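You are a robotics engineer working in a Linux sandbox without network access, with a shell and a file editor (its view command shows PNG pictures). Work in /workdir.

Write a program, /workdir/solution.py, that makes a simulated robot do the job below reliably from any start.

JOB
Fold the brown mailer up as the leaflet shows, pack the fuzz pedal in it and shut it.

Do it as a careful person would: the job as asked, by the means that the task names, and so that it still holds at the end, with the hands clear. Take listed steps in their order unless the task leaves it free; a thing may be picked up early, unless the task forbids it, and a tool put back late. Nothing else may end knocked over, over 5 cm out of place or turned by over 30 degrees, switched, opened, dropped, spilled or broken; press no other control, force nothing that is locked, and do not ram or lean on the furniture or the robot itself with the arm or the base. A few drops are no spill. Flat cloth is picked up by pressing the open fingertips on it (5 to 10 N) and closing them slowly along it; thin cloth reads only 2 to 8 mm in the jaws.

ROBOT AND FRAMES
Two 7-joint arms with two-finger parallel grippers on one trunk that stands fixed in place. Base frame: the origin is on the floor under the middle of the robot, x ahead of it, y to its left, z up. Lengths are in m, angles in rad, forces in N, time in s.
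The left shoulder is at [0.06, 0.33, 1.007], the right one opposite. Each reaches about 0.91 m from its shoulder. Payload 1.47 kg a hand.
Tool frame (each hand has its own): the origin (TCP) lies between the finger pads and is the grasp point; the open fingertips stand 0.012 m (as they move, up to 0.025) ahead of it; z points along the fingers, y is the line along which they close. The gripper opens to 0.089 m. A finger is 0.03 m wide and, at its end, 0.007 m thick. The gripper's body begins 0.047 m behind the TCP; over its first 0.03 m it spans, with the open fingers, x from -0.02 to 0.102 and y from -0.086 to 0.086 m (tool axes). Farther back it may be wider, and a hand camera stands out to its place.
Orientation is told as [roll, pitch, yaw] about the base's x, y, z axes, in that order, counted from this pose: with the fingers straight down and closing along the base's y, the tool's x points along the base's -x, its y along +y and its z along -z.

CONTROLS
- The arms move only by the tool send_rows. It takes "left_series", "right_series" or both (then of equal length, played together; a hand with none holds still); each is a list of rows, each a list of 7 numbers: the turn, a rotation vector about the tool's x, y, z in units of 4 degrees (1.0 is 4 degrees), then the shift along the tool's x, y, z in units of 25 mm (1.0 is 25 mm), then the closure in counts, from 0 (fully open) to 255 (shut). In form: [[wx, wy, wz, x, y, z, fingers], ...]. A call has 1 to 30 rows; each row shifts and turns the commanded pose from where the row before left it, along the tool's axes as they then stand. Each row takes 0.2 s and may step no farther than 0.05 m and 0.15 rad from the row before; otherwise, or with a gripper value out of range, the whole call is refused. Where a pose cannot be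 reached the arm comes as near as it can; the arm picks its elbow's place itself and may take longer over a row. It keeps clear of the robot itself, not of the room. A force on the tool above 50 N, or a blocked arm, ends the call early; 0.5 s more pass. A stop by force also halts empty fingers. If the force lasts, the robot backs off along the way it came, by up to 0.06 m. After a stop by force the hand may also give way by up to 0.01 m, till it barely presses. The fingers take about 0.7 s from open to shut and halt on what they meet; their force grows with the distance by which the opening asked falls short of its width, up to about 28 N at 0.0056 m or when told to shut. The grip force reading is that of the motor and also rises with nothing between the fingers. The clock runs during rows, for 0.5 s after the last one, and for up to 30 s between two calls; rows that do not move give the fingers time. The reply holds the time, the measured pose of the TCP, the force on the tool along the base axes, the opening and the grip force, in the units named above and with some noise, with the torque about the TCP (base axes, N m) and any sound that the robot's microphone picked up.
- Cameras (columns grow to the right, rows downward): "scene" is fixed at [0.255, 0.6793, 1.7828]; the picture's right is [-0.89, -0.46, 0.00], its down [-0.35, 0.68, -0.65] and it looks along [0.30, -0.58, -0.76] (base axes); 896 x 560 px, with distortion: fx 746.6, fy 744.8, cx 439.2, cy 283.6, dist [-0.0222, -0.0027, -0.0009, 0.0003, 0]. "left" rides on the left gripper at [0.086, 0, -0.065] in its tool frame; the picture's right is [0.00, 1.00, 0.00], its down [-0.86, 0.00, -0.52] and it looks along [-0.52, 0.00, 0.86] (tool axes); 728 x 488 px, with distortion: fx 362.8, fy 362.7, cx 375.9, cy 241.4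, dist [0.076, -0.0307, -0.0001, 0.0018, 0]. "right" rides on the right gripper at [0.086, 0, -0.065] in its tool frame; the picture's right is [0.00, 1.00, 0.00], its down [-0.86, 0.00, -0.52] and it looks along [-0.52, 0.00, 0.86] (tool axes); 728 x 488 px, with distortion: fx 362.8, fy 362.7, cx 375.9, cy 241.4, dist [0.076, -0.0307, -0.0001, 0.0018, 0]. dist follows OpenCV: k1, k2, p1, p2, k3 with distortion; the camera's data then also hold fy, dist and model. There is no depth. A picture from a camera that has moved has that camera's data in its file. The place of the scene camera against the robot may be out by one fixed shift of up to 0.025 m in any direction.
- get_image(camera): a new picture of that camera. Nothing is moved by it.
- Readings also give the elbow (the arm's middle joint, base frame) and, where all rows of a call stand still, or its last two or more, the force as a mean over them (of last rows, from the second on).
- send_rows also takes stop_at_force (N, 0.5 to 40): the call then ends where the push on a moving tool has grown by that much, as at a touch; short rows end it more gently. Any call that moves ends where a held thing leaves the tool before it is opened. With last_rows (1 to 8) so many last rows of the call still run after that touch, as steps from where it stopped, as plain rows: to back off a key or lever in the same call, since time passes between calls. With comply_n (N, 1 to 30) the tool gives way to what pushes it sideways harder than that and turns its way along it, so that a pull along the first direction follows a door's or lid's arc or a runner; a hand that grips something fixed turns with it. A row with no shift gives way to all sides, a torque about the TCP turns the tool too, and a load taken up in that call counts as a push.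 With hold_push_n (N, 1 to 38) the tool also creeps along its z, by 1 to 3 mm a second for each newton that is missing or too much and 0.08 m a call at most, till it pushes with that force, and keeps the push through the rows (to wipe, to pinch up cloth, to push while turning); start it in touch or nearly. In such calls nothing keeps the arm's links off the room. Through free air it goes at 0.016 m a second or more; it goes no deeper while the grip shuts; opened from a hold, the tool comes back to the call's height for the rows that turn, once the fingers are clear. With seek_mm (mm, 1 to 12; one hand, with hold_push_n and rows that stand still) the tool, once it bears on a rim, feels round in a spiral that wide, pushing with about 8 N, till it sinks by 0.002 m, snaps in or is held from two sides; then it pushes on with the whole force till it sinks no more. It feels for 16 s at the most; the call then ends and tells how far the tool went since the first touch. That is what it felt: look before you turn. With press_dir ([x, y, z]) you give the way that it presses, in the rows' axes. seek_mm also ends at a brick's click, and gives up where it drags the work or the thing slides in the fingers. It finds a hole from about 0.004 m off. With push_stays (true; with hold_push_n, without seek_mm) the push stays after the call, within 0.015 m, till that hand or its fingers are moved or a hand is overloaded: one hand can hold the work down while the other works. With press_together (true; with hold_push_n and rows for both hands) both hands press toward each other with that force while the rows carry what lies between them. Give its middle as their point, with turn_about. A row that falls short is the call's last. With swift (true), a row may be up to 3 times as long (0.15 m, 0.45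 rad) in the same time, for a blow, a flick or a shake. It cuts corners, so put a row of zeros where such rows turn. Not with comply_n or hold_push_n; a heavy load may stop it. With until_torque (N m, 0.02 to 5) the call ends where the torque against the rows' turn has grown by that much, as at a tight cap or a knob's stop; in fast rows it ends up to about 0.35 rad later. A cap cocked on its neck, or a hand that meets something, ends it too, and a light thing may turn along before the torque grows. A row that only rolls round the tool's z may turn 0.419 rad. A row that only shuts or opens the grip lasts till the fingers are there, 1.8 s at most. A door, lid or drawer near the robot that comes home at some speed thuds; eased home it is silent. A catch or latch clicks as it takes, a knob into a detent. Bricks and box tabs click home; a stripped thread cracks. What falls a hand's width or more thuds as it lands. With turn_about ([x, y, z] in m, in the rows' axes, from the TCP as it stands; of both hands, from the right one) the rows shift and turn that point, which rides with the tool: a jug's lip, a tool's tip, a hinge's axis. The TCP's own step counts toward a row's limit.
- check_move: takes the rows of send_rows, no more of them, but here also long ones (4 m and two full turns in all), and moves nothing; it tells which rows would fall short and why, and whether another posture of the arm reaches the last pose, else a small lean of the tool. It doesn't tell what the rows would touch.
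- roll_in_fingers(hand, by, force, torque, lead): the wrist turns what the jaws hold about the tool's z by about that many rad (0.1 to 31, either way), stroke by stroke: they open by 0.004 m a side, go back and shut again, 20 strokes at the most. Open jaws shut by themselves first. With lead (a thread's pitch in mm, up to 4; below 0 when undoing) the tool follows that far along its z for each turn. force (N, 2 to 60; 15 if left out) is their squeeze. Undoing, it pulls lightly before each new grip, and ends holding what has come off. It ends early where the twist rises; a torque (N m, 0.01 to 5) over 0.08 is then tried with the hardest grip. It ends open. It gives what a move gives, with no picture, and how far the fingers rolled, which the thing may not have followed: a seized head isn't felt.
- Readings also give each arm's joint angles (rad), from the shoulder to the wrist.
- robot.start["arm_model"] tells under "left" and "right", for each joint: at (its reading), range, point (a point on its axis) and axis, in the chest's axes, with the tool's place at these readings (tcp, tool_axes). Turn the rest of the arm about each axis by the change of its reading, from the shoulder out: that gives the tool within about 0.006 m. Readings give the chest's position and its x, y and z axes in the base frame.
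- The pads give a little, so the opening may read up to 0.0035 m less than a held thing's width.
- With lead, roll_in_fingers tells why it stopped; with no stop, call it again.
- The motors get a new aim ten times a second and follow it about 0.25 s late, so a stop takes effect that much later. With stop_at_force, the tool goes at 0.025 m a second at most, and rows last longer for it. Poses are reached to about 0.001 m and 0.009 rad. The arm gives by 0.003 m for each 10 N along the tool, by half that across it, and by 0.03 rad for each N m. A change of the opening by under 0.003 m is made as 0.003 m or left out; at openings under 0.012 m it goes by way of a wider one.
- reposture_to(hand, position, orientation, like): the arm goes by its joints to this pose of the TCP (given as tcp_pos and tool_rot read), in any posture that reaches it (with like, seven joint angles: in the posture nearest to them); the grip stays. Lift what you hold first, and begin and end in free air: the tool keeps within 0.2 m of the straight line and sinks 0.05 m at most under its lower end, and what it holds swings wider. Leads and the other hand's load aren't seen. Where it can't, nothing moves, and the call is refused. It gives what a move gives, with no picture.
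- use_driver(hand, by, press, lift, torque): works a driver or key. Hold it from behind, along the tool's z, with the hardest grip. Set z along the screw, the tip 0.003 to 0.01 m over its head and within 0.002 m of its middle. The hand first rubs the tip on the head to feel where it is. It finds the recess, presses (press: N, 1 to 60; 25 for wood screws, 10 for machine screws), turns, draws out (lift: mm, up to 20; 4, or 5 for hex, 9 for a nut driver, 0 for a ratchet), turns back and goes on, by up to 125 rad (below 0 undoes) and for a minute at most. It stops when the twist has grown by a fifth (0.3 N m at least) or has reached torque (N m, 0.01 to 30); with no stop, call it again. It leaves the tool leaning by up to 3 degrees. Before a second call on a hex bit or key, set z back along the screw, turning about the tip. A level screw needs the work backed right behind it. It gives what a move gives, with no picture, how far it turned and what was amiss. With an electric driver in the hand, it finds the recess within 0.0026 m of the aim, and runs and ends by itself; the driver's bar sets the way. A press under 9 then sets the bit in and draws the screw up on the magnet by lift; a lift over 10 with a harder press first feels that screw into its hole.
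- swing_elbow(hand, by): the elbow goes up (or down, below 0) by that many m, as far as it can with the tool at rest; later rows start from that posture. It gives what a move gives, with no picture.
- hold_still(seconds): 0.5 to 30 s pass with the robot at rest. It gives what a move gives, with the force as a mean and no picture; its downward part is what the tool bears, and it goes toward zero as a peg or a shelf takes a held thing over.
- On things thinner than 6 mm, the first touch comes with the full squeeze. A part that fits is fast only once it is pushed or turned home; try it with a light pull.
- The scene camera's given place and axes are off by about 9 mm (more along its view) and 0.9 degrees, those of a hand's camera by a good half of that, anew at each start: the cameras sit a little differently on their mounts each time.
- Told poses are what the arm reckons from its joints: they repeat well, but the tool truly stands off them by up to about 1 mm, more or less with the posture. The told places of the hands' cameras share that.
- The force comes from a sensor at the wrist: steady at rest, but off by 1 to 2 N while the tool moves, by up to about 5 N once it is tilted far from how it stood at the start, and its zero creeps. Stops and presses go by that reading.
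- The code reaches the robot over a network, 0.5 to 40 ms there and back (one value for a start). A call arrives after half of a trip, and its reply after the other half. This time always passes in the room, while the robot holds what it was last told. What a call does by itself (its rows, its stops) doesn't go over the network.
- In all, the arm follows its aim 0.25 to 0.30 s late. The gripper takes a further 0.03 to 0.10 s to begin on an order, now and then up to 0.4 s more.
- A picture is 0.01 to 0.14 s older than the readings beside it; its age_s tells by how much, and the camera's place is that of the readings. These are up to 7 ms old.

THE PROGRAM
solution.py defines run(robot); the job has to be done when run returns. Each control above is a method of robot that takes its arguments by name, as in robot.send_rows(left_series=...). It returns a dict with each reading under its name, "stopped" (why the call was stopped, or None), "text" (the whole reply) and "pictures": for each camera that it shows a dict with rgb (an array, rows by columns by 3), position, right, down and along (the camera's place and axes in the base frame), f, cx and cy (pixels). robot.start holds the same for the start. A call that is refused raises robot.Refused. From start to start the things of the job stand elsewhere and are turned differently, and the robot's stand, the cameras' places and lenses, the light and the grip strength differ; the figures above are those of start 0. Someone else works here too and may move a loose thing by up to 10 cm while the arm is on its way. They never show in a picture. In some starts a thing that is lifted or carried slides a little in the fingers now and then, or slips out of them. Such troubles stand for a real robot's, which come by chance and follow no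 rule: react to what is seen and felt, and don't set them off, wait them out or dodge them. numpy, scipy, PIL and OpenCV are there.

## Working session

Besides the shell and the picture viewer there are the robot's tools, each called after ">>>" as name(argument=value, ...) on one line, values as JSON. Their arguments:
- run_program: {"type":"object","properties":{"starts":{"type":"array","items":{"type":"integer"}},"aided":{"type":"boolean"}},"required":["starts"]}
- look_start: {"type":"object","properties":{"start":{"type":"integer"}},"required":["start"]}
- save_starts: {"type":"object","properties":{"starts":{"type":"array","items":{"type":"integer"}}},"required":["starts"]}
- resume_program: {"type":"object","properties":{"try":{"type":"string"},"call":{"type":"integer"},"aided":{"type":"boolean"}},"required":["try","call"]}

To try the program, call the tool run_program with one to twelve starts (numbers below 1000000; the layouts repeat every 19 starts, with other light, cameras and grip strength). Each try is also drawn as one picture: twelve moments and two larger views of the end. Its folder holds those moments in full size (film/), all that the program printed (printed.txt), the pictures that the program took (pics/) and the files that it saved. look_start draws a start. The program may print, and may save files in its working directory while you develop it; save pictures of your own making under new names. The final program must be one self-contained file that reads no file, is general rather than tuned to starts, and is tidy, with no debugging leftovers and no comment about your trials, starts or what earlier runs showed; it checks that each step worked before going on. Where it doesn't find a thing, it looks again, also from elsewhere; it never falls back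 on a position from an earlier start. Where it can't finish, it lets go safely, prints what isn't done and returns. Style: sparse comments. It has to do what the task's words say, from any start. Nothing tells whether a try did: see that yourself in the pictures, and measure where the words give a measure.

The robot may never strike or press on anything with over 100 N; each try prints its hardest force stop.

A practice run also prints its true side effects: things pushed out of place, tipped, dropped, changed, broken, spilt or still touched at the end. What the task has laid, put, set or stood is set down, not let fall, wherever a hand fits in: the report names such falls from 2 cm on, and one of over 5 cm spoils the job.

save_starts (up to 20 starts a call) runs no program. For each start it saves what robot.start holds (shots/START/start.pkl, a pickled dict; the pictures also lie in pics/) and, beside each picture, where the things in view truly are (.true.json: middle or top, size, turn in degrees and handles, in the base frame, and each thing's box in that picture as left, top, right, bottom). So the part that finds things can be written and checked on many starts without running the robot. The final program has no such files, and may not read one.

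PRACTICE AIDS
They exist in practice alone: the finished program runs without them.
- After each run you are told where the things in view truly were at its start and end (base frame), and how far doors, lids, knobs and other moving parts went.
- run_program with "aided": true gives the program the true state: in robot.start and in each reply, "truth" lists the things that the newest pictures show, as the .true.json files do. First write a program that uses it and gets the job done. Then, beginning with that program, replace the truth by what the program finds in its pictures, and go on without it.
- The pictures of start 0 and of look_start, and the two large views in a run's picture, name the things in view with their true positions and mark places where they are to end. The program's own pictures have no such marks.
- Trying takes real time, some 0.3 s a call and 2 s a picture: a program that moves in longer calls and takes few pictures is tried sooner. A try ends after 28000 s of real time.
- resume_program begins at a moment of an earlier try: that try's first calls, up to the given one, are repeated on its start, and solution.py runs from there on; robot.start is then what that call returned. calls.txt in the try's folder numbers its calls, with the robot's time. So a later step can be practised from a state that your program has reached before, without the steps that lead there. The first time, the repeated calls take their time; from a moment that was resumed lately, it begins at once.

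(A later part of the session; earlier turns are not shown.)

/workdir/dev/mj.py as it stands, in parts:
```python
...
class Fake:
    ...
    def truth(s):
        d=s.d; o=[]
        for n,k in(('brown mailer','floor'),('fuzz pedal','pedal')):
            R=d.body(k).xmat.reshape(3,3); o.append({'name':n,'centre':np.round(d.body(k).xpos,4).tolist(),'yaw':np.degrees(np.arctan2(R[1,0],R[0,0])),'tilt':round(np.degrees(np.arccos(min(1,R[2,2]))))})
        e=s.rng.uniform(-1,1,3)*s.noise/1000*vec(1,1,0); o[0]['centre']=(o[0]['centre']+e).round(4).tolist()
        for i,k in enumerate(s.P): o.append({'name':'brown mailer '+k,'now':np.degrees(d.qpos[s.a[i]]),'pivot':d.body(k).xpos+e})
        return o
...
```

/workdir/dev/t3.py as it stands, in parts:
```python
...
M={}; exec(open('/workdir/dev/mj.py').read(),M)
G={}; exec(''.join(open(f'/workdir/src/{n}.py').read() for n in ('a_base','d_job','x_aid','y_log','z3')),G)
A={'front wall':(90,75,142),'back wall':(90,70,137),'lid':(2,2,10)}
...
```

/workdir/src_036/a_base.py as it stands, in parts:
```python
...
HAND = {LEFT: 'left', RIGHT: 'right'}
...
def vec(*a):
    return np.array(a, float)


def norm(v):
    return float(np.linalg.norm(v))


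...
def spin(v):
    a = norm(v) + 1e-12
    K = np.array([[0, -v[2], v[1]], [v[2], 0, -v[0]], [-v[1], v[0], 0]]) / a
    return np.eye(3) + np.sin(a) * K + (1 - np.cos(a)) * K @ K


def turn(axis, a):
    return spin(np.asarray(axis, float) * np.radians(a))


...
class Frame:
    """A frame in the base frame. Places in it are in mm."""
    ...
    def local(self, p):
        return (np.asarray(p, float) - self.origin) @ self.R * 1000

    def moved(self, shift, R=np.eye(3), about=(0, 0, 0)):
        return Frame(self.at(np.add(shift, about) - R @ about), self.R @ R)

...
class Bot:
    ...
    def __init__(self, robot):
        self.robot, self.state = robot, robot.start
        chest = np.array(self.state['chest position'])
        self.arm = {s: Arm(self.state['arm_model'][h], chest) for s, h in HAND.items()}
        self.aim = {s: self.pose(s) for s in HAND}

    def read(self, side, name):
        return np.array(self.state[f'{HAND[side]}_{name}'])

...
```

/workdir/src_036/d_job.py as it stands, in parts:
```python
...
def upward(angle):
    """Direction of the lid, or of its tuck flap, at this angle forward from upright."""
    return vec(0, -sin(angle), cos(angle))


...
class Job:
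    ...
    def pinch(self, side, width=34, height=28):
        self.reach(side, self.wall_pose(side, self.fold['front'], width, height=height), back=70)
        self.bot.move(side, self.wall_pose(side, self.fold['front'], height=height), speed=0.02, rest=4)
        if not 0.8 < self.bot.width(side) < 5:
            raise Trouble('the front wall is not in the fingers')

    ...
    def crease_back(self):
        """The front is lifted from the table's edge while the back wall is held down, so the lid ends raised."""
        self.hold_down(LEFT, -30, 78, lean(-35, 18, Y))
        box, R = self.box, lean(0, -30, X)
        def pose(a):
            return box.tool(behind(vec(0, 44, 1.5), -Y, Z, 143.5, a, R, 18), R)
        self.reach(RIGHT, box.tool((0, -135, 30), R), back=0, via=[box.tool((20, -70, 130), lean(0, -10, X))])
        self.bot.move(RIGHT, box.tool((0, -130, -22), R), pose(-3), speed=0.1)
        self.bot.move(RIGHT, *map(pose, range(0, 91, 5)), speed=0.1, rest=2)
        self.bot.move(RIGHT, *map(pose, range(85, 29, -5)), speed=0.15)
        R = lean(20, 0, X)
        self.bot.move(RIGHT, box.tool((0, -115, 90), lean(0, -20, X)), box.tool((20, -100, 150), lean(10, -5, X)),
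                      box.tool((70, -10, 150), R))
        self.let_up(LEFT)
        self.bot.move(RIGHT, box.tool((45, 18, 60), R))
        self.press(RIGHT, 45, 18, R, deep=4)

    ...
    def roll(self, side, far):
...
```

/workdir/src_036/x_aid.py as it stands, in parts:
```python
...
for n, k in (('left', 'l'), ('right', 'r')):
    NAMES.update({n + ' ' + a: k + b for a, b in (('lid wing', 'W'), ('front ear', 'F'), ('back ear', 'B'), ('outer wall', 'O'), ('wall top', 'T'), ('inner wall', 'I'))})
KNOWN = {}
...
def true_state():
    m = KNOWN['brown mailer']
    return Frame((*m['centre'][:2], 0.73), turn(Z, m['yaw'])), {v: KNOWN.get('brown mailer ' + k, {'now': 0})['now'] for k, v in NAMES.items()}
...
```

View /workdir/dbg/a.png

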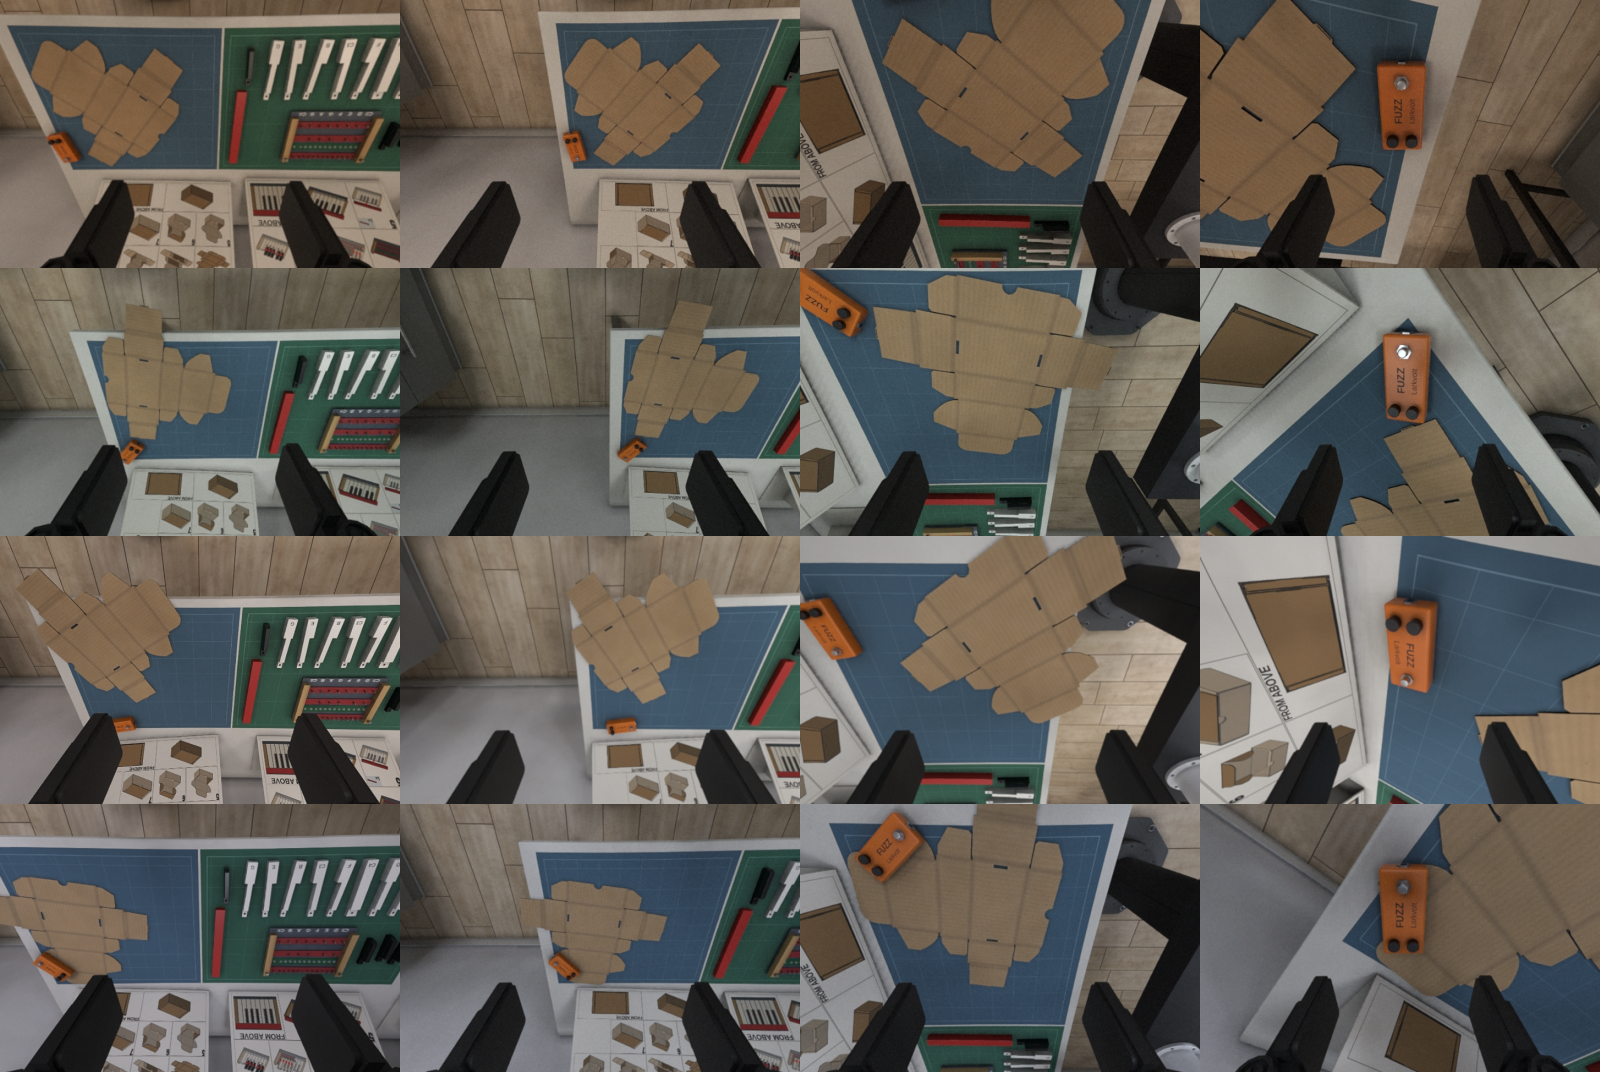

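```bash
cd /workdir; cat > src/b_see.py <<'E'


def both_sides(half):
    return half + [(-u, v) for u, v in half[::-1]]


def slab(outline, height):
    """Lower and upper rim of a flat piece, with a point every few mm."""
    corners = np.array(outline, float)
    rim = np.vstack([np.linspace(a, b, int(norm(b - a) / 5) + 1, endpoint=False)
                     for a, b in zip(corners, np.roll(corners, -1, 0))])
    return np.array([np.c_[rim, np.full(len(rim), z)] for z in (0, height)])


def blank_panels():
    """For each panel: the one it hangs on, its crease (point, direction) and its shape on the flat blank, in mm.
    The first axis runs to the right, the second toward the lid."""
    panels = {
        'floor': (None, (0, 0), X, both_sides([(75.5, -44), (75.5, 44)])),
        'front': ('floor', (0, -44), -X, both_sides([(4, -89.8), (8.7, -93.5), (10.5, -99.5), (73.3, -99.5), (73.3, -44)])),
        'back': ('floor', (0, 44), X, both_sides([(73.3, 44), (73.3, 99)])),
        'lid': ('back', (0, 99), X, both_sides([(66, 99), (66, 184)])),
        'tuck': ('lid', (0, 184), X, both_sides([(61, 184), (61, 212), (59.6, 219), (55.7, 224.7), (50, 228.6), (43, 230)]))}
    ear = [(72.3, 47.5), (113, 47.5), (113, 82), (87, 97.5), (72.3, 98)]
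    right = {
        'outer wall': ('floor', 75.5, [(75.5, -45.7), (131, -45.7), (131, 45.7), (75.5, 45.7)]),
        'wall top': ('outer wall', 131, [(131, -44), (137.2, -44), (137.2, 44), (131, 44)]),
        'inner wall': ('wall top', 137.2, [(137.2, -41.5), (191.5, -38.5), (191.5, -9), (194.5, -8), (194.5, 8),
                                           (191.5, 9), (191.5, 38.5), (137.2, 41.5)]),
        'front ear': ('front', 72.3, [(u, -v) for u, v in ear]),
        'back ear': ('back', 72.3, ear),
        'wing': ('lid', 64.5, [(64.5, 102), (78.5, 104), (92.5, 111), (103.5, 123), (111, 139), (111, 162), (76.5, 178), (64.5, 178)])}
    for side in HAND:
        for name, (parent, crease, outline) in right.items():
            panels[name, side] = ((parent, side) if parent in right else parent, (side * crease, 0), -side * Y,
                                  [(side * u, v) for u, v in outline])
    return {name: (parent, vec(*point, 1.5), axis, slab(outline, 3)) for name, (parent, point, axis, outline) in panels.items()}


PANELS = blank_panels()
CREASES = list(PANELS)[1:]
PEDAL = slab(both_sides([(42, -22), (46, -18), (46, 18), (42, 22)]), 29)


def frame_of(state):
    return Frame((state['x'], state['y'], state['z']), turn(Z, state['yaw']))


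def mailer_shape(state):
    frames, shape = {None: frame_of(state)}, []
    for name, (parent, point, axis, rims) in PANELS.items():
        frames[name] = frames[parent].moved((0, 0, 0), turn(axis, state.get(name, 0)), point)
        shape.append(frames[name].at(rims))
    return shape


def pedal_shape(state):
    return [frame_of(state).at(PEDAL)]


def sample(image, at, outside=0):
    at = np.clip(at, -9, 9999).astype(np.float32)
    return cv2.remap(image, at[..., 0], at[..., 1], cv2.INTER_LINEAR, borderValue=outside)


class Shot:
    """A picture of a hand's camera. A state holds the errors of that camera's mount."""

    def __init__(self, side, picture):
        self.side, self.picture = side, picture
        rgb = cv2.GaussianBlur(np.asarray(picture['rgb'], np.float32), (0, 0), 0.6)
        self.red, self.rest = rgb[..., 0].copy(), rgb[..., 1:].mean(2)
        self.rgb = cv2.GaussianBlur(rgb, (0, 0), 1.0) + 2
        self.cool = self.rgb[..., 1:].mean(2) / self.rgb[..., 0]

    def camera(self, state):
        error = np.array([state[self.side, i] for i in range(6)])
        R = np.column_stack([self.picture[name] for name in ('right', 'down', 'along')])
        return self.picture['position'] + R @ error[:3], R @ spin(error[3:])

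    def project(self, points, state):
        picture, (position, R) = self.picture, self.camera(state)
        x, y, z = np.moveaxis((points - position) @ R, -1, 0)
        x, y = (np.clip(a / np.maximum(z, 0.01), -1.4, 1.4) for a in (x, y))
        k1, k2, p1, p2, k3 = picture['dist']
        r2 = np.minimum(x * x + y * y, 2)
        scale = 1 + r2 * (k1 + r2 * (k2 + r2 * k3))
        u, v = x * scale + 2 * p1 * x * y + p2 * (r2 + 2 * x * x), y * scale + p1 * (r2 + 2 * y * y) + 2 * p2 * x * y
        return np.stack([picture['f'] * u + picture['cx'], picture['fy'] * v + picture['cy']], -1)

    def cover(self, shape, state):
        mask = np.zeros(self.red.shape, np.uint8)
        for rims in shape:
            low, high = self.project(rims, state)
            for t in np.linspace(0, 1, int(np.clip(np.abs(high - low).max(), 2, 40))):
                cv2.fillPoly(mask, [np.int32(8 * (low + t * (high - low)))], 1, shift=3)
        return mask

    def votes(self, tone):
        """1 where a pixel has about this tone, -1 where it is clearly cooler, else 0."""
        bright = self.rgb.max(2) > 0.4 * np.percentile(self.rgb, 80)
        return np.float32((self.cool > 0.72 * tone) & (self.cool < tone + 0.09)) - (bright & (self.cool > tone + 0.24))

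    def edges(self, shape, state, tone, reach):
        """Points of the shape's outline, their outward directions, and how far out the picture has that edge."""
        mask = self.cover(shape, state)
        own = (mask > 0) & (np.abs(self.cool - tone) < 0.12)
        if own.sum() < 200:
            return np.zeros((3, 0), int), np.zeros((0, 2)), np.zeros(0)
        level, contrast = np.median(self.red[own]), self.rest - np.median(self.cool[own]) * self.red
        starts = np.cumsum([0] + [rims.shape[1] for rims in shape])
        first = np.arange(starts[-1])
        second = first + 1
        second[starts[1:] - 1] = starts[:-1]
        at = self.project(np.concatenate(shape, 1), state)
        along = (at[:, second] - at[:, first]).mean(0)
        long = np.linalg.norm(along, axis=1) > 1.2
        first, second, along = (np.concatenate([a[long], b[long]]) for a, b in ((first, first), (second, second), (along, -along)))
        out = along[:, ::-1] * (1, -1) / np.linalg.norm(along, axis=1)[:, None]
        rim = ((at[1, first] - at[0, first]) * out).sum(1) > 0
        points = np.array([rim, first, second])
        middle = (at[points[0], first] + at[points[0], second]) / 2
        free = sample(mask, middle[:, None] + out[:, None] * vec(2, 3.5, 5)[:, None], 1).max(1) == 0
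        points, out, middle = points[:, free], out[free], middle[free]
        if not free.any():
            return points, out, np.zeros(0)
        steps = np.arange(-reach - 2.5, reach + 2.6, 0.5)
        line = sample(contrast, middle[:, None] + out[:, None] * steps[:, None], np.nan)
        line = np.lib.stride_tricks.sliding_window_view(line, 11, axis=1)
        inner, outer = line[..., 0], line[..., -1]
        good = (outer > 0.14 * level) & (np.abs(inner) < 0.35 * outer)
        score = np.where(good, (line[..., 6] - line[..., 4]) / (1 + (steps[5:-5] / reach) ** 2), 0)
        best = score.argmax(1)
        line = line[np.arange(len(best)), best]
        share = (line - line[:, :1]) / np.maximum(line[:, -1:] - line[:, :1], 1e-3)
        offset = steps[5:-5][best] + 2.75 - 0.5 * share.sum(1)
        return points, out, np.where(score.max(1) > 0.02 * level, offset, np.nan)


def fit(shots, shape_of, tones, state, spread, reaches=(16, 10, 6, 4, 3, 3)):
    """Fits the outline to the pictures by the values named in spread. Also gives how many of its points then agree."""
    state, names, sigma = dict(state), list(spread), np.array(list(spread.values()), float)
    prior = np.array([state[name] for name in names])

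    def across(state):
        points, parts = np.concatenate(shape_of(state), 1), []
        for shot, ((rim, first, second), out, _) in zip(shots, found):
            parts.append((shot.project((points[rim, first] + points[rim, second]) / 2, state) * out).sum(1))
        return np.concatenate(parts)[seen]

    for reach in reaches:
        shape = shape_of(state)
        found = [shot.edges(shape, state, tones[shot.side], reach) for shot in shots]
        offset = np.concatenate([edge[2] for edge in found])
        seen = np.isfinite(offset)
        now, offset = across(state), offset[seen]
        J = np.column_stack([(across({**state, name: state[name] + 0.01 * s}) - now) * 100 for name, s in zip(names, sigma)])
        drift, step = (np.array([state[name] for name in names]) - prior) / sigma, np.zeros(len(names))
        for _ in range(6):
            weight = 0.4 / (1 + ((offset - J @ step) / (reach / 4)) ** 2) ** 2
            step = np.linalg.solve(J.T * weight @ J + np.eye(len(names)), J.T * weight @ offset - drift)
        state.update(zip(names, prior + (drift + step) * sigma))
    return state, int((np.abs(offset - J @ step) < 1.2).sum())
E
cat > dev/v0.py <<'E'
import pickle,sys,time,glob,os
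os.chdir('/workdir')
exec(''.join(open(f'/workdir/src/{n}.py').read() for n in ('a_base','b_see')))
MOUNT={(s,i):(0.005 if i<3 else 0.01) for s in HAND for i in range(6)}
def tstate(truth):
    m=truth['brown mailer']; st=dict(x=m['centre'][0],y=m['centre'][1],z=0.73,yaw=m['yaw'])
    N={'front':'front wall','back':'back wall','lid':'lid','tuck':'tuck flap'}
    for c in CREASES:
        n=N[c] if c in N else HAND[c[1]]+' '+c[0].replace('wing','lid wing')
        st[c]=truth.get('brown mailer '+n,{'now':0})['now']
    st.update({k:0. for k in MOUNT}); return st
def draw(shot,shape,state,tone,z=1):
    im=cv2.resize(shot.picture['rgb'][...,::-1],None,fx=z,fy=z,interpolation=cv2.INTER_CUBIC)
    (rim,a,b),out,off=shot.edges(shape,state,tone,3); P=np.concatenate(shape,1); m=shot.project((P[rim,a]+P[rim,b])/2,state)
    for p,o in zip(m,off): cv2.circle(im,tuple(np.int32(((p+0.5)*z-0.5)*8)),8,(0,0,255) if not np.isfinite(o) else (0,255,0) if abs(o)<1.2 else (0,255,255),-1,shift=3)
    return im
E
cat > dev/v1.py <<'E'
exec(open('/workdir/dev/v0.py').read())
out={}
for k in (2,5,8,15,17):
    d=pickle.load(open(f'runs/037_start{k}/survey.pkl','rb')); shots=[Shot(s,p) for t,s,_,p in d['shots'] if t!='pedal']
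    st=tstate(d['truth']); tones={}
    for sh in shots[:2]: tones[sh.side]=np.median(sh.cool[sh.cover(mailer_shape(st),st)>0])
    t=time.time(); s,n=fit(shots,mailer_shape,tones,st,{'x':.01,'y':.01,'yaw':2,**MOUNT})
    print(k,tones,n,'%.1fs'%(time.time()-t),np.round([(s[a]-st[a])*1000 for a in 'xy'],1),round(s['yaw']-st['yaw'],2),np.round([s[m]*1000 for m in MOUNT],1))
    out[k]=(s,tones)
    if k==8: cv2.imwrite('dbg/a.png',np.vstack([np.hstack([draw(shots[i],mailer_shape(s),s,tones[shots[i].side]) for i in r]) for r in ((0,2),(7,9))]))
pickle.dump(out,open('dbg/cal.pkl','wb'))
E
python dev/v1.py
```

```text
2 {-1: np.float32(0.64377004), 1: np.float32(0.6688883)} 2416 0.3s [0.5 0.1] 0.33 [ 0.2 -4.7 -8.6  2.4 -3.1 -2.   4.6 -1.3  1.6  0.2 -4.9 -1.5]
5 {-1: np.float32(0.7257462), 1: np.float32(0.7215479)} 1946 0.3s [-0.2 -0.5] 0.09 [-3.7  5.  -2.4  3.7 -2.3 -5.9  6.3 -4.6 -0.2  5.  -2.5 -1.2]
8 {-1: np.float32(0.76139474), 1: np.float32(0.7628617)} 2012 0.3s [-0.6  0.3] 0.08 [ 3.7 -1.3 -7.4  0.8  8.9  7.  -0.7 -3.1 -0.6 -8.2  6.   3.4]
15 {-1: np.float32(0.7073584), 1: np.float32(0.7421359)} 1559 0.3s [-1.2 -0. ] -0.58 [  2.1   1.2   7.7   4.8  -4.    3.2   1.   -3.9   6.4   3.4 -11.4   8.4]
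17 {-1: np.float32(0.7664082), 1: np.float32(0.7844731)} 1888 0.3s [-0.9 -0.1] -0.0 [ 2.5  4.   7.5 -2.7 -2.4  3.6  1.2 -1.4 -1.3 -7.2  5.5  5.1]
```

View /workdir/dbg/a.png

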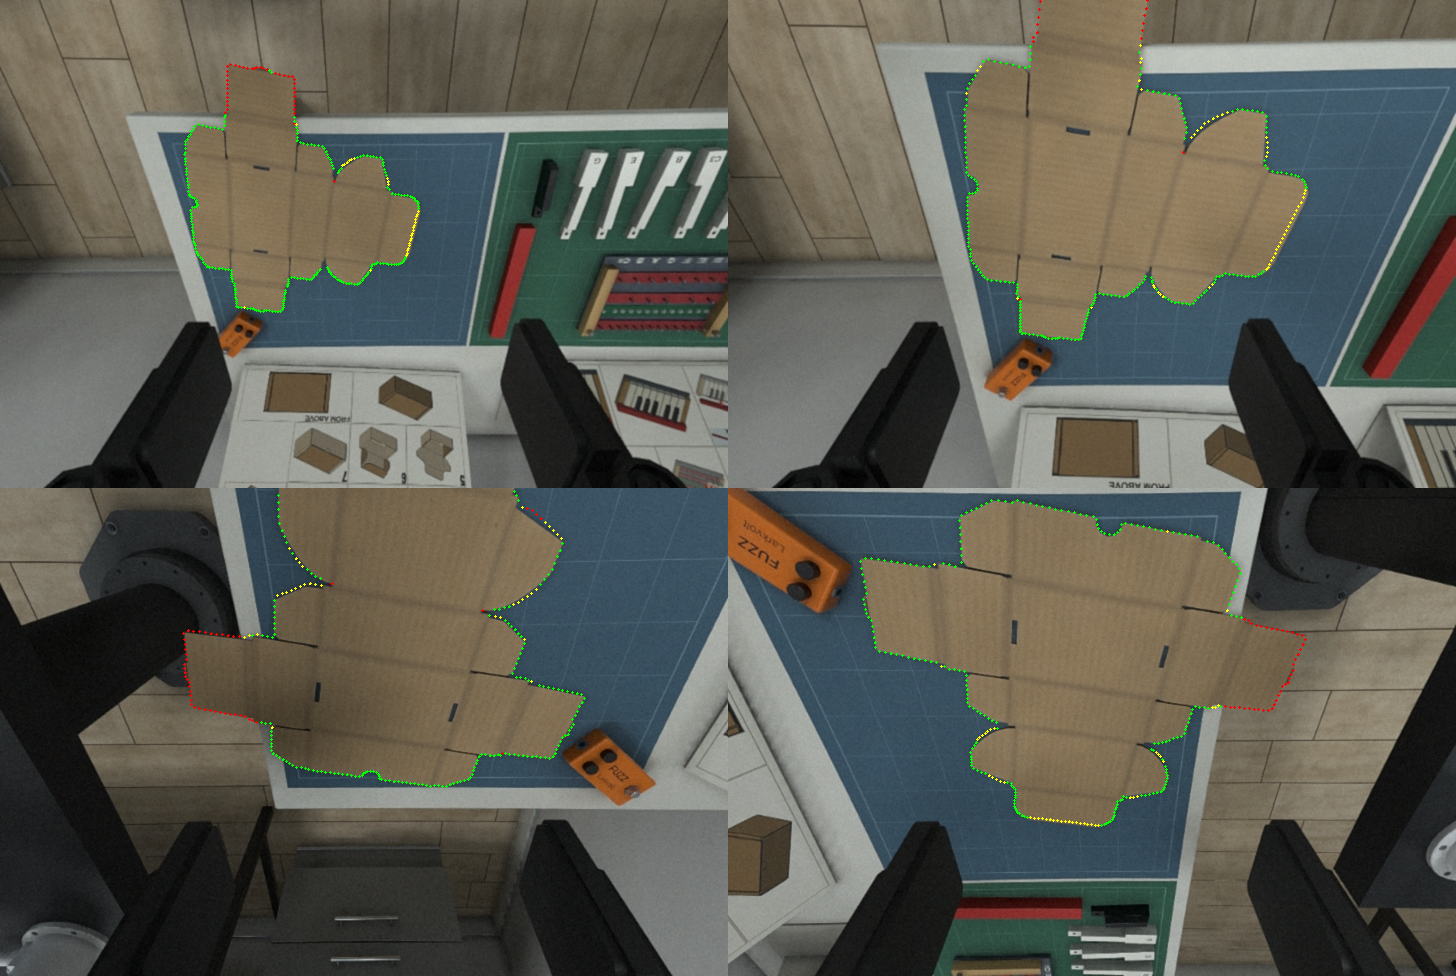

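```bash
cd /workdir; cat > dev/v2.py <<'E'
exec(open('/workdir/dev/v0.py').read())
cal=pickle.load(open('dbg/cal.pkl','rb')); pts=[]; per={}
names=[n for n in PANELS for _ in range(PANELS[n][3].shape[1])]
for k,(s,tones) in cal.items():
    d=pickle.load(open(f'runs/037_start{k}/survey.pkl','rb')); shape=mailer_shape(s); P=np.concatenate(shape,1); F=frame_of(s)
    for t,side,_,p in d['shots']:
        if t!='cal': continue
        sh=Shot(side,p); (rim,a,b),out,off=sh.edges(shape,s,tones[side],8); ok=np.isfinite(off)
        M=(P[rim,a]+P[rim,b])/2; T=P[rim,b]-P[rim,a]; N=np.cross(T,Z); N/=np.linalg.norm(N,axis=1)[:,None]
        g=((sh.project(M+0.001*N,s)-sh.project(M,s))*out).sum(1); Q=F.local(M+N*(off/g)[:,None]/1000)
        for i in np.nonzero(ok)[0]: per.setdefault(a[i],[]).append(np.r_[Q[i,:2],rim[i],off[i]/abs(g[i])])
im=np.full((1400,900,3),255,np.uint8); px=lambda u,v:(int((abs(u)*4.2+20)*8),int(((238-v)*4.05)*8))
for n,(_,_,_,r) in PANELS.items():
    r=r[0][r[0][:,0]>=0]
    if len(r): cv2.polylines(im,[np.int32([px(*p[:2]) for p in r])],False,(200,200,200),1,shift=3)
for i,v in per.items():
    v=np.array(v)
    if len(v)>4: m=np.median(v,0); cv2.circle(im,px(*m[:2]),14,(0,0,255) if m[0]>0 else (255,0,0),-1,shift=3)
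cv2.imwrite('dbg/a.png',im)
for n in ('tuck','front',('wing',1),('wing',-1),('back ear',1),('front ear',1),('inner wall',1),('outer wall',1)):
    print(n,' '.join('(%.1f,%.1f|%.1f)'%tuple(np.median(v,0)[[0,1,3]]) for i,v in sorted(per.items()) if names[i]==n and len(v)>4 and (n[1]==-1 or np.median(v,0)[0]>0)))
A=np.vstack([np.array(v) for v in per.values()]); print('by rim',[np.median(A[A[:,2]==r,3]) for r in (0,1)])
E
python dev/v2.py
```

```text
tuck (61.5,186.3|0.5) (60.6,191.0|-0.4) (60.7,195.7|-0.3) (60.6,200.3|-0.4) (60.8,205.0|-0.2) (60.6,209.7|-0.4) (60.2,213.7|-0.5) (59.5,217.2|-0.5) (58.4,220.3|-0.2) (56.5,223.1|-0.2) (54.5,226.0|0.4) (51.9,228.3|0.8) (48.5,230.4|1.4) (45.2,231.8|2.2) (40.6,232.7|2.7) (35.8,233.0|3.0) (31.1,233.2|3.2) (26.3,233.4|3.4) (21.5,233.4|3.4) (16.7,233.3|3.3) (11.9,233.5|3.5) (7.2,233.1|3.1) (2.4,233.2|3.2)
front (5.2,-90.8|0.0) (7.4,-92.7|0.2) (9.2,-95.0|-0.1) (10.4,-97.9|-0.3) (12.9,-99.6|0.1) (17.7,-99.8|0.3) (22.6,-99.8|0.3) (27.4,-99.8|0.3) (32.2,-99.7|0.2) (37.1,-99.8|0.3) (41.9,-99.8|0.3) (46.7,-99.6|0.1) (51.6,-99.6|0.1) (56.4,-99.6|0.1) (61.2,-99.7|0.2) (66.1,-99.8|0.3) (70.9,-99.4|-0.1) (2.0,-89.5|-0.3)
('wing', 1) (76.1,104.1|-0.4) (79.8,105.7|-0.9) (83.3,107.6|-1.1) (86.6,109.7|-1.5) (89.7,112.2|-2.3) (92.0,114.2|-2.5) (95.3,116.7|-1.8) (98.1,119.7|-1.8) (100.8,122.7|-1.7) (103.0,125.7|-1.6) (105.7,129.3|-0.7) (108.1,133.1|-0.1) (110.4,136.9|0.3) (111.6,141.3|0.6) (111.0,145.9|0.0) (111.5,150.5|0.5) (111.3,155.1|0.3) (111.4,159.7|0.4) (108.7,162.6|-0.4) (104.3,164.5|-0.6) (99.7,165.9|-1.2) (95.4,167.9|-1.2) (90.7,169.1|-2.1) (86.4,171.1|-2.1) (81.7,172.3|-2.9) (77.3,174.0|-3.3) (74.5,175.2|-2.8) (70.5,176.5|-1.5) (66.5,178.1|0.1)
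('wing', -1) (-76.1,104.1|-0.4) (-79.8,105.8|-1.0) (-83.3,107.6|-1.0) (-86.6,109.7|-1.5) (-89.8,112.1|-2.2) (-92.1,114.1|-2.4) (-95.1,116.9|-2.1) (-97.9,119.8|-2.0) (-100.5,123.0|-2.3) (-102.9,125.7|-1.7) (-105.5,129.4|-0.9) (-108.1,133.0|-0.1) (-110.3,136.9|0.3) (-111.3,141.3|0.3) (-111.4,145.9|0.4) (-111.2,150.5|0.2) (-111.4,155.1|0.4) (-111.2,159.7|0.2) (-108.8,162.9|-0.1) (-104.3,164.6|-0.5) (-99.8,166.2|-0.9) (-95.4,167.9|-1.2) (-90.8,169.3|-1.9) (-86.4,171.1|-2.1) (-81.9,172.7|-2.6) (-77.4,174.2|-3.1) (-74.5,175.2|-2.8) (-70.5,176.4|-1.6) (-66.5,178.0|0.0)
('back ear', 1) (112.4,50.0|-0.6) (113.3,54.9|0.3) (113.2,59.8|0.2) (113.2,64.8|0.2) (113.1,69.7|0.1) (113.1,74.6|0.1) (112.9,79.5|-0.1) (110.9,82.7|-0.5) (107.3,85.1|-0.2) (103.6,87.4|-0.2) (99.9,89.6|-0.1) (96.1,91.7|-0.3) (92.4,94.0|-0.3) (88.7,96.1|-0.3) (84.5,97.2|-0.3) (79.6,97.2|-0.5) (74.8,98.1|0.2)
('front ear', 1) (112.4,-50.0|-0.6) (113.2,-54.9|0.2) (113.1,-59.8|0.1) (113.2,-64.7|0.2) (113.1,-69.7|0.1) (113.2,-74.6|0.2) (113.0,-79.5|-0.0) (110.9,-82.7|-0.5) (107.2,-84.9|-0.5) (103.6,-87.4|-0.2) (99.9,-89.6|-0.2) (96.2,-91.8|-0.2) (92.4,-94.0|-0.3) (88.6,-96.0|-0.4) (84.5,-97.0|-0.5) (79.6,-97.3|-0.5) (74.8,-98.2|0.3)
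('inner wall', 1) (139.7,-41.6|0.2) (144.6,-41.2|0.1) (149.6,-41.1|0.3) (154.5,-40.9|0.3) (159.4,-40.6|0.3) (164.4,-40.6|0.6) (169.3,-40.1|0.3) (174.3,-40.1|0.6) (179.2,-39.6|0.4) (184.1,-39.8|0.9) (189.1,-39.0|0.4) (191.3,-36.0|-0.2) (191.4,-31.1|-0.1) (191.0,-26.2|-0.5) (191.4,-21.3|-0.1) (191.5,-16.4|-0.0) (192.0,-11.5|0.5) (193.1,-8.7|0.2) (193.8,-6.0|-0.7) (194.0,-2.0|-0.5) (193.9,2.0|-0.6) (193.8,6.0|-0.7) (192.9,8.3|-0.2) (191.9,11.5|0.4) (191.4,16.4|-0.1) (191.2,21.3|-0.3) (191.4,26.2|-0.1) (191.4,31.1|-0.1) (191.8,36.0|0.3) (189.0,38.9|0.3) (184.1,39.3|0.4) (179.2,39.7|0.5) (174.3,40.0|0.6) (169.3,39.9|0.2) (164.4,40.5|0.5) (159.4,40.7|0.4) (154.5,41.0|0.5) (149.6,41.0|0.2) (144.6,41.4|0.3) (139.7,41.5|0.1)
('outer wall', 1) (114.8,-46.1|0.4) (119.4,-46.2|0.5) (124.1,-46.1|0.4) (128.7,-46.0|0.3) (128.7,46.2|0.5) (124.1,46.2|0.5) (119.4,46.2|0.5) (114.8,46.2|0.5)
by rim [np.float64(-0.07203351182157795), np.float64(0.008055863432160906)]
```

```bash
cd /workdir; python - <<'E'
s=open('src/b_see.py').read()
s=s.replace("[(4, -89.8), (8.7, -93.5), (10.5, -99.5), (73.3, -99.5), (73.3, -44)]","[(4, -89.8), (8.7, -93.5), (10.7, -99.7), (73.3, -99.7), (73.3, -44)]")
s=s.replace("[(61, 184), (61, 212), (59.6, 219), (55.7, 224.7), (50, 228.6), (43, 230)]","[(60.7, 184), (60.7, 212), (58.5, 220.5), (53, 227.6), (46, 231.7), (38, 233.3)]")
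s=s.replace("[(72.3, 47.5), (113, 47.5), (113, 82), (87, 97.5), (72.3, 98)]","[(72.3, 47.5), (113.1, 47.5), (113.1, 81.4), (87, 97), (72.3, 97.8)]")
s=s.replace("[(75.5, -45.7), (131, -45.7), (131, 45.7), (75.5, 45.7)]","[(75.5, -46.1), (131, -46.1), (131, 46.1), (75.5, 46.1)]")
s=s.replace("""[(137.2, -41.5), (191.5, -38.5), (191.5, -9), (194.5, -8), (194.5, 8),
                                           (191.5, 9), (191.5, 38.5), (137.2, 41.5)]""","""[(137.2, -41.7), (191.4, -39.1), (191.4, -10), (194, -8), (194, 8),
                                           (191.4, 10), (191.4, 39.1), (137.2, 41.7)]""")
s=s.replace("[(64.5, 102), (78.5, 104), (92.5, 111), (103.5, 123), (111, 139), (111, 162), (76.5, 178), (64.5, 178)]","""[(64.5, 101), (76, 103.9), (87, 109.8), (97, 118.3), (105, 128.4), (111.3, 139),
                               (111.3, 162), (64.5, 178.7)]""")
open('src/b_see.py','w').write(s)
E
python dev/v1.py; python dev/v2.py | cut -c1-600 | head -3; cat > dev/v3.py <<'E'
exec(open('/workdir/dev/v0.py').read())
cal=pickle.load(open('dbg/cal.pkl','rb'))
for k,(s,tones) in cal.items():
    d=pickle.load(open(f'runs/037_start{k}/survey.pkl','rb')); m=d['truth']['fuzz pedal']; ps=dict(s,x=m['centre'][0],y=m['centre'][1],yaw=m['yaw'])
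    for t,side,_,p in d['shots'][:2]:
        sh=Shot(side,p); V=sh.rgb.min(2); w=np.median(sh.rgb[V>np.percentile(V,93)],0)
        card=np.median(sh.rgb[sh.cover(mailer_shape(s),s)>0],0); ped=np.median(sh.rgb[sh.cover(pedal_shape(ps),ps)>0],0)
        b=sh.rgb[(sh.rgb[...,2]>1.2*sh.rgb[...,0]*w[2]/w[0])&(sh.rgb[...,2]>sh.rgb[...,1])]; wood=np.median(sh.rgb[:12].reshape(-1,3),0)
        c=lambda a:round((a[1]+a[2])/2/a[0],2)
        print(k,side,w.round(),c(w),'| card',(card/w).round(2),c(card/w),'ped',(ped/w).round(2),c(ped/w),'mat',(np.median(b,0)/w).round(2),'wood',(wood/w).round(2),c(wood/w))
E
python dev/v3.py
```

```text
2 {-1: np.float32(0.6437821), 1: np.float32(0.6689021)} 2742 0.4s [0.6 0.1] 0.33 [ 0.3 -4.7 -8.6  2.6 -3.4 -2.2  4.5 -1.4  1.5  0.3 -4.7 -1.6]
5 {-1: np.float32(0.7257745), 1: np.float32(0.72153527)} 2199 0.3s [-0.1 -0.5] 0.06 [-3.9  4.8 -2.5  3.  -1.9 -5.1  6.2 -5.   0.1  4.5 -2.2 -1.5]
8 {-1: np.float32(0.7613995), 1: np.float32(0.76287544)} 2386 0.4s [-0.7  0.4] 0.05 [ 3.8 -1.8 -6.9 -0.1  8.7  7.7 -0.4 -3.1 -0.5 -8.1  5.4  3.6]
15 {-1: np.float32(0.70737034), 1: np.float32(0.74209535)} 1667 0.4s [-1.1 -0.1] -0.8 [  1.5   0.7   6.6   3.1  -2.4   3.7   1.4  -2.9   6.6   6.1 -13.5  13.1]
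17 {-1: np.float32(0.7664404), 1: np.float32(0.78452766)} 2138 0.3s [-0.9 -0.1] 0.0 [ 2.5  4.3  7.8 -1.9 -2.3  3.7  1.4 -1.8 -1.5 -8.2  4.8  5.2]
tuck (61.1,186.3|0.4) (60.6,191.0|-0.1) (60.7,195.7|0.0) (60.7,200.3|-0.0) (60.6,205.0|-0.1) (60.6,209.7|-0.1) (60.1,214.1|-0.1) (59.1,218.4|0.1) (57.0,222.2|-0.1) (54.4,225.9|0.1) (51.3,228.7|0.1) (47.8,230.7|0.0) (44.1,232.4|0.3) (40.0,233.0|0.1) (35.6,233.3|0.0) (30.9,233.5|0.2) (26.1,233.6|0.3) (21.4,233.5|0.2) (16.6,233.5|0.2) (11.9,233.5|0.2) (7.1,233.4|0.1) (2.4,233.5|0.2)
front (5.2,-90.7|-0.0) (7.4,-92.7|0.1) (9.3,-95.0|-0.1) (10.5,-98.1|-0.3) (13.1,-99.8|0.1) (17.9,-99.6|-0.1) (22.7,-99.8|0.1) (27.6,-99.8|0.1) (32.4,-99.8|0.1) (37.2,-99.7|-0.0) (42.0,-99.9|0.2) (46.8,-99.7|-0.0) (51.6,-99.6|-0.1) (56.4,-99.8|0.1) (61.3,-99.8|0.1) (66.1,-99.9|0.2) (70.9,-99.4|-0.3) (2.0,-89.5|-0.3)
('wing', 1) (74.1,103.4|-0.0) (77.9,104.8|0.1) (81.6,106.6|0.3) (85.2,108.8|0.0) (88.6,111.3|-0.1) (91.9,114.2|-0.2) (95.2,117.1|-0.2) (98.2,120.1|-0.2) (100.9,123.5|-0.2) (103.6,126.8|-0.1) (106.0,130.2|-0.1) (108.4,133.5|0.3) (110.3,137.2|0.0) (111.3,141.3|0.0) (111.2,145.9|-0.1) (111.4,150.5|0.1) (111.4,155.1|0.1) (111.2,159.7|-0.1) (108.8,162.4|-0.5) (104.2,164.3|-0.2) (99.5,165.8|-0.4) (94.8,167.5|-0.4) (90.1,169.2|-0.3) (85.5,171.0|-0.2) (80.7,172.4|-0.4) (76.1,174.1|-0.4) (71.4,175.8|-0.4) (66.9,178.2|0.3)
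2 -1 [172. 156. 138.] 0.85 | card [0.73 0.62 0.48] 0.75 ped [0.75 0.46 0.22] 0.45 mat [0.33 0.44 0.54] wood [0.61 0.55 0.48] 0.84
2 1 [167. 154. 139.] 0.88 | card [0.76 0.64 0.51] 0.76 ped [0.83 0.48 0.23] 0.43 mat [0.34 0.46 0.57] wood [0.68 0.62 0.55] 0.86
5 -1 [197. 189. 183.] 0.95 | card [0.8  0.69 0.54] 0.77 ped [0.77 0.46 0.24] 0.46 mat [0.36 0.47 0.58] wood [0.65 0.59 0.52] 0.85
5 1 [162. 157. 148.] 0.94 | card [0.78 0.67 0.53] 0.76 ped [0.79 0.47 0.23] 0.44 mat [0.35 0.46 0.57] wood [0.64 0.58 0.52] 0.86
8 -1 [170. 174. 168.] 1.01 | card [0.76 0.64 0.51] 0.76 ped [0.7  0.42 0.22] 0.46 mat [0.36 0.48 0.59] wood [0.64 0.58 0.52] 0.86
8 1 [150. 153. 148.] 1.0 | card [0.79 0.67 0.53] 0.76 ped [0.8  0.47 0.23] 0.44 mat [0.38 0.51 0.62] wood [0.63 0.58 0.52] 0.87
15 -1 [179. 170. 163.] 0.93 | card [0.73 0.62 0.49] 0.76 ped [0.55 0.31 0.2 ] 0.47 mat [0.35 0.47 0.58] wood [0.76 0.69 0.6 ] 0.85
15 1 [180. 177. 174.] 0.97 | card [0.78 0.66 0.53] 0.76 ped [0.86 0.51 0.26] 0.45 mat [0.37 0.5  0.62] wood [0.77 0.7  0.61] 0.85
17 -1 [164. 162. 166.] 1.0 | card [0.81 0.69 0.55] 0.77 ped [0.75 0.46 0.24] 0.47 mat [0.36 0.48 0.6 ] wood [0.6  0.54 0.47] 0.85
17 1 [157. 158. 160.] 1.01 | card [0.78 0.67 0.54] 0.77 ped [0.77 0.47 0.25] 0.47 mat [0.35 0.47 0.59] wood [0.64 0.59 0.53] 0.87
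```

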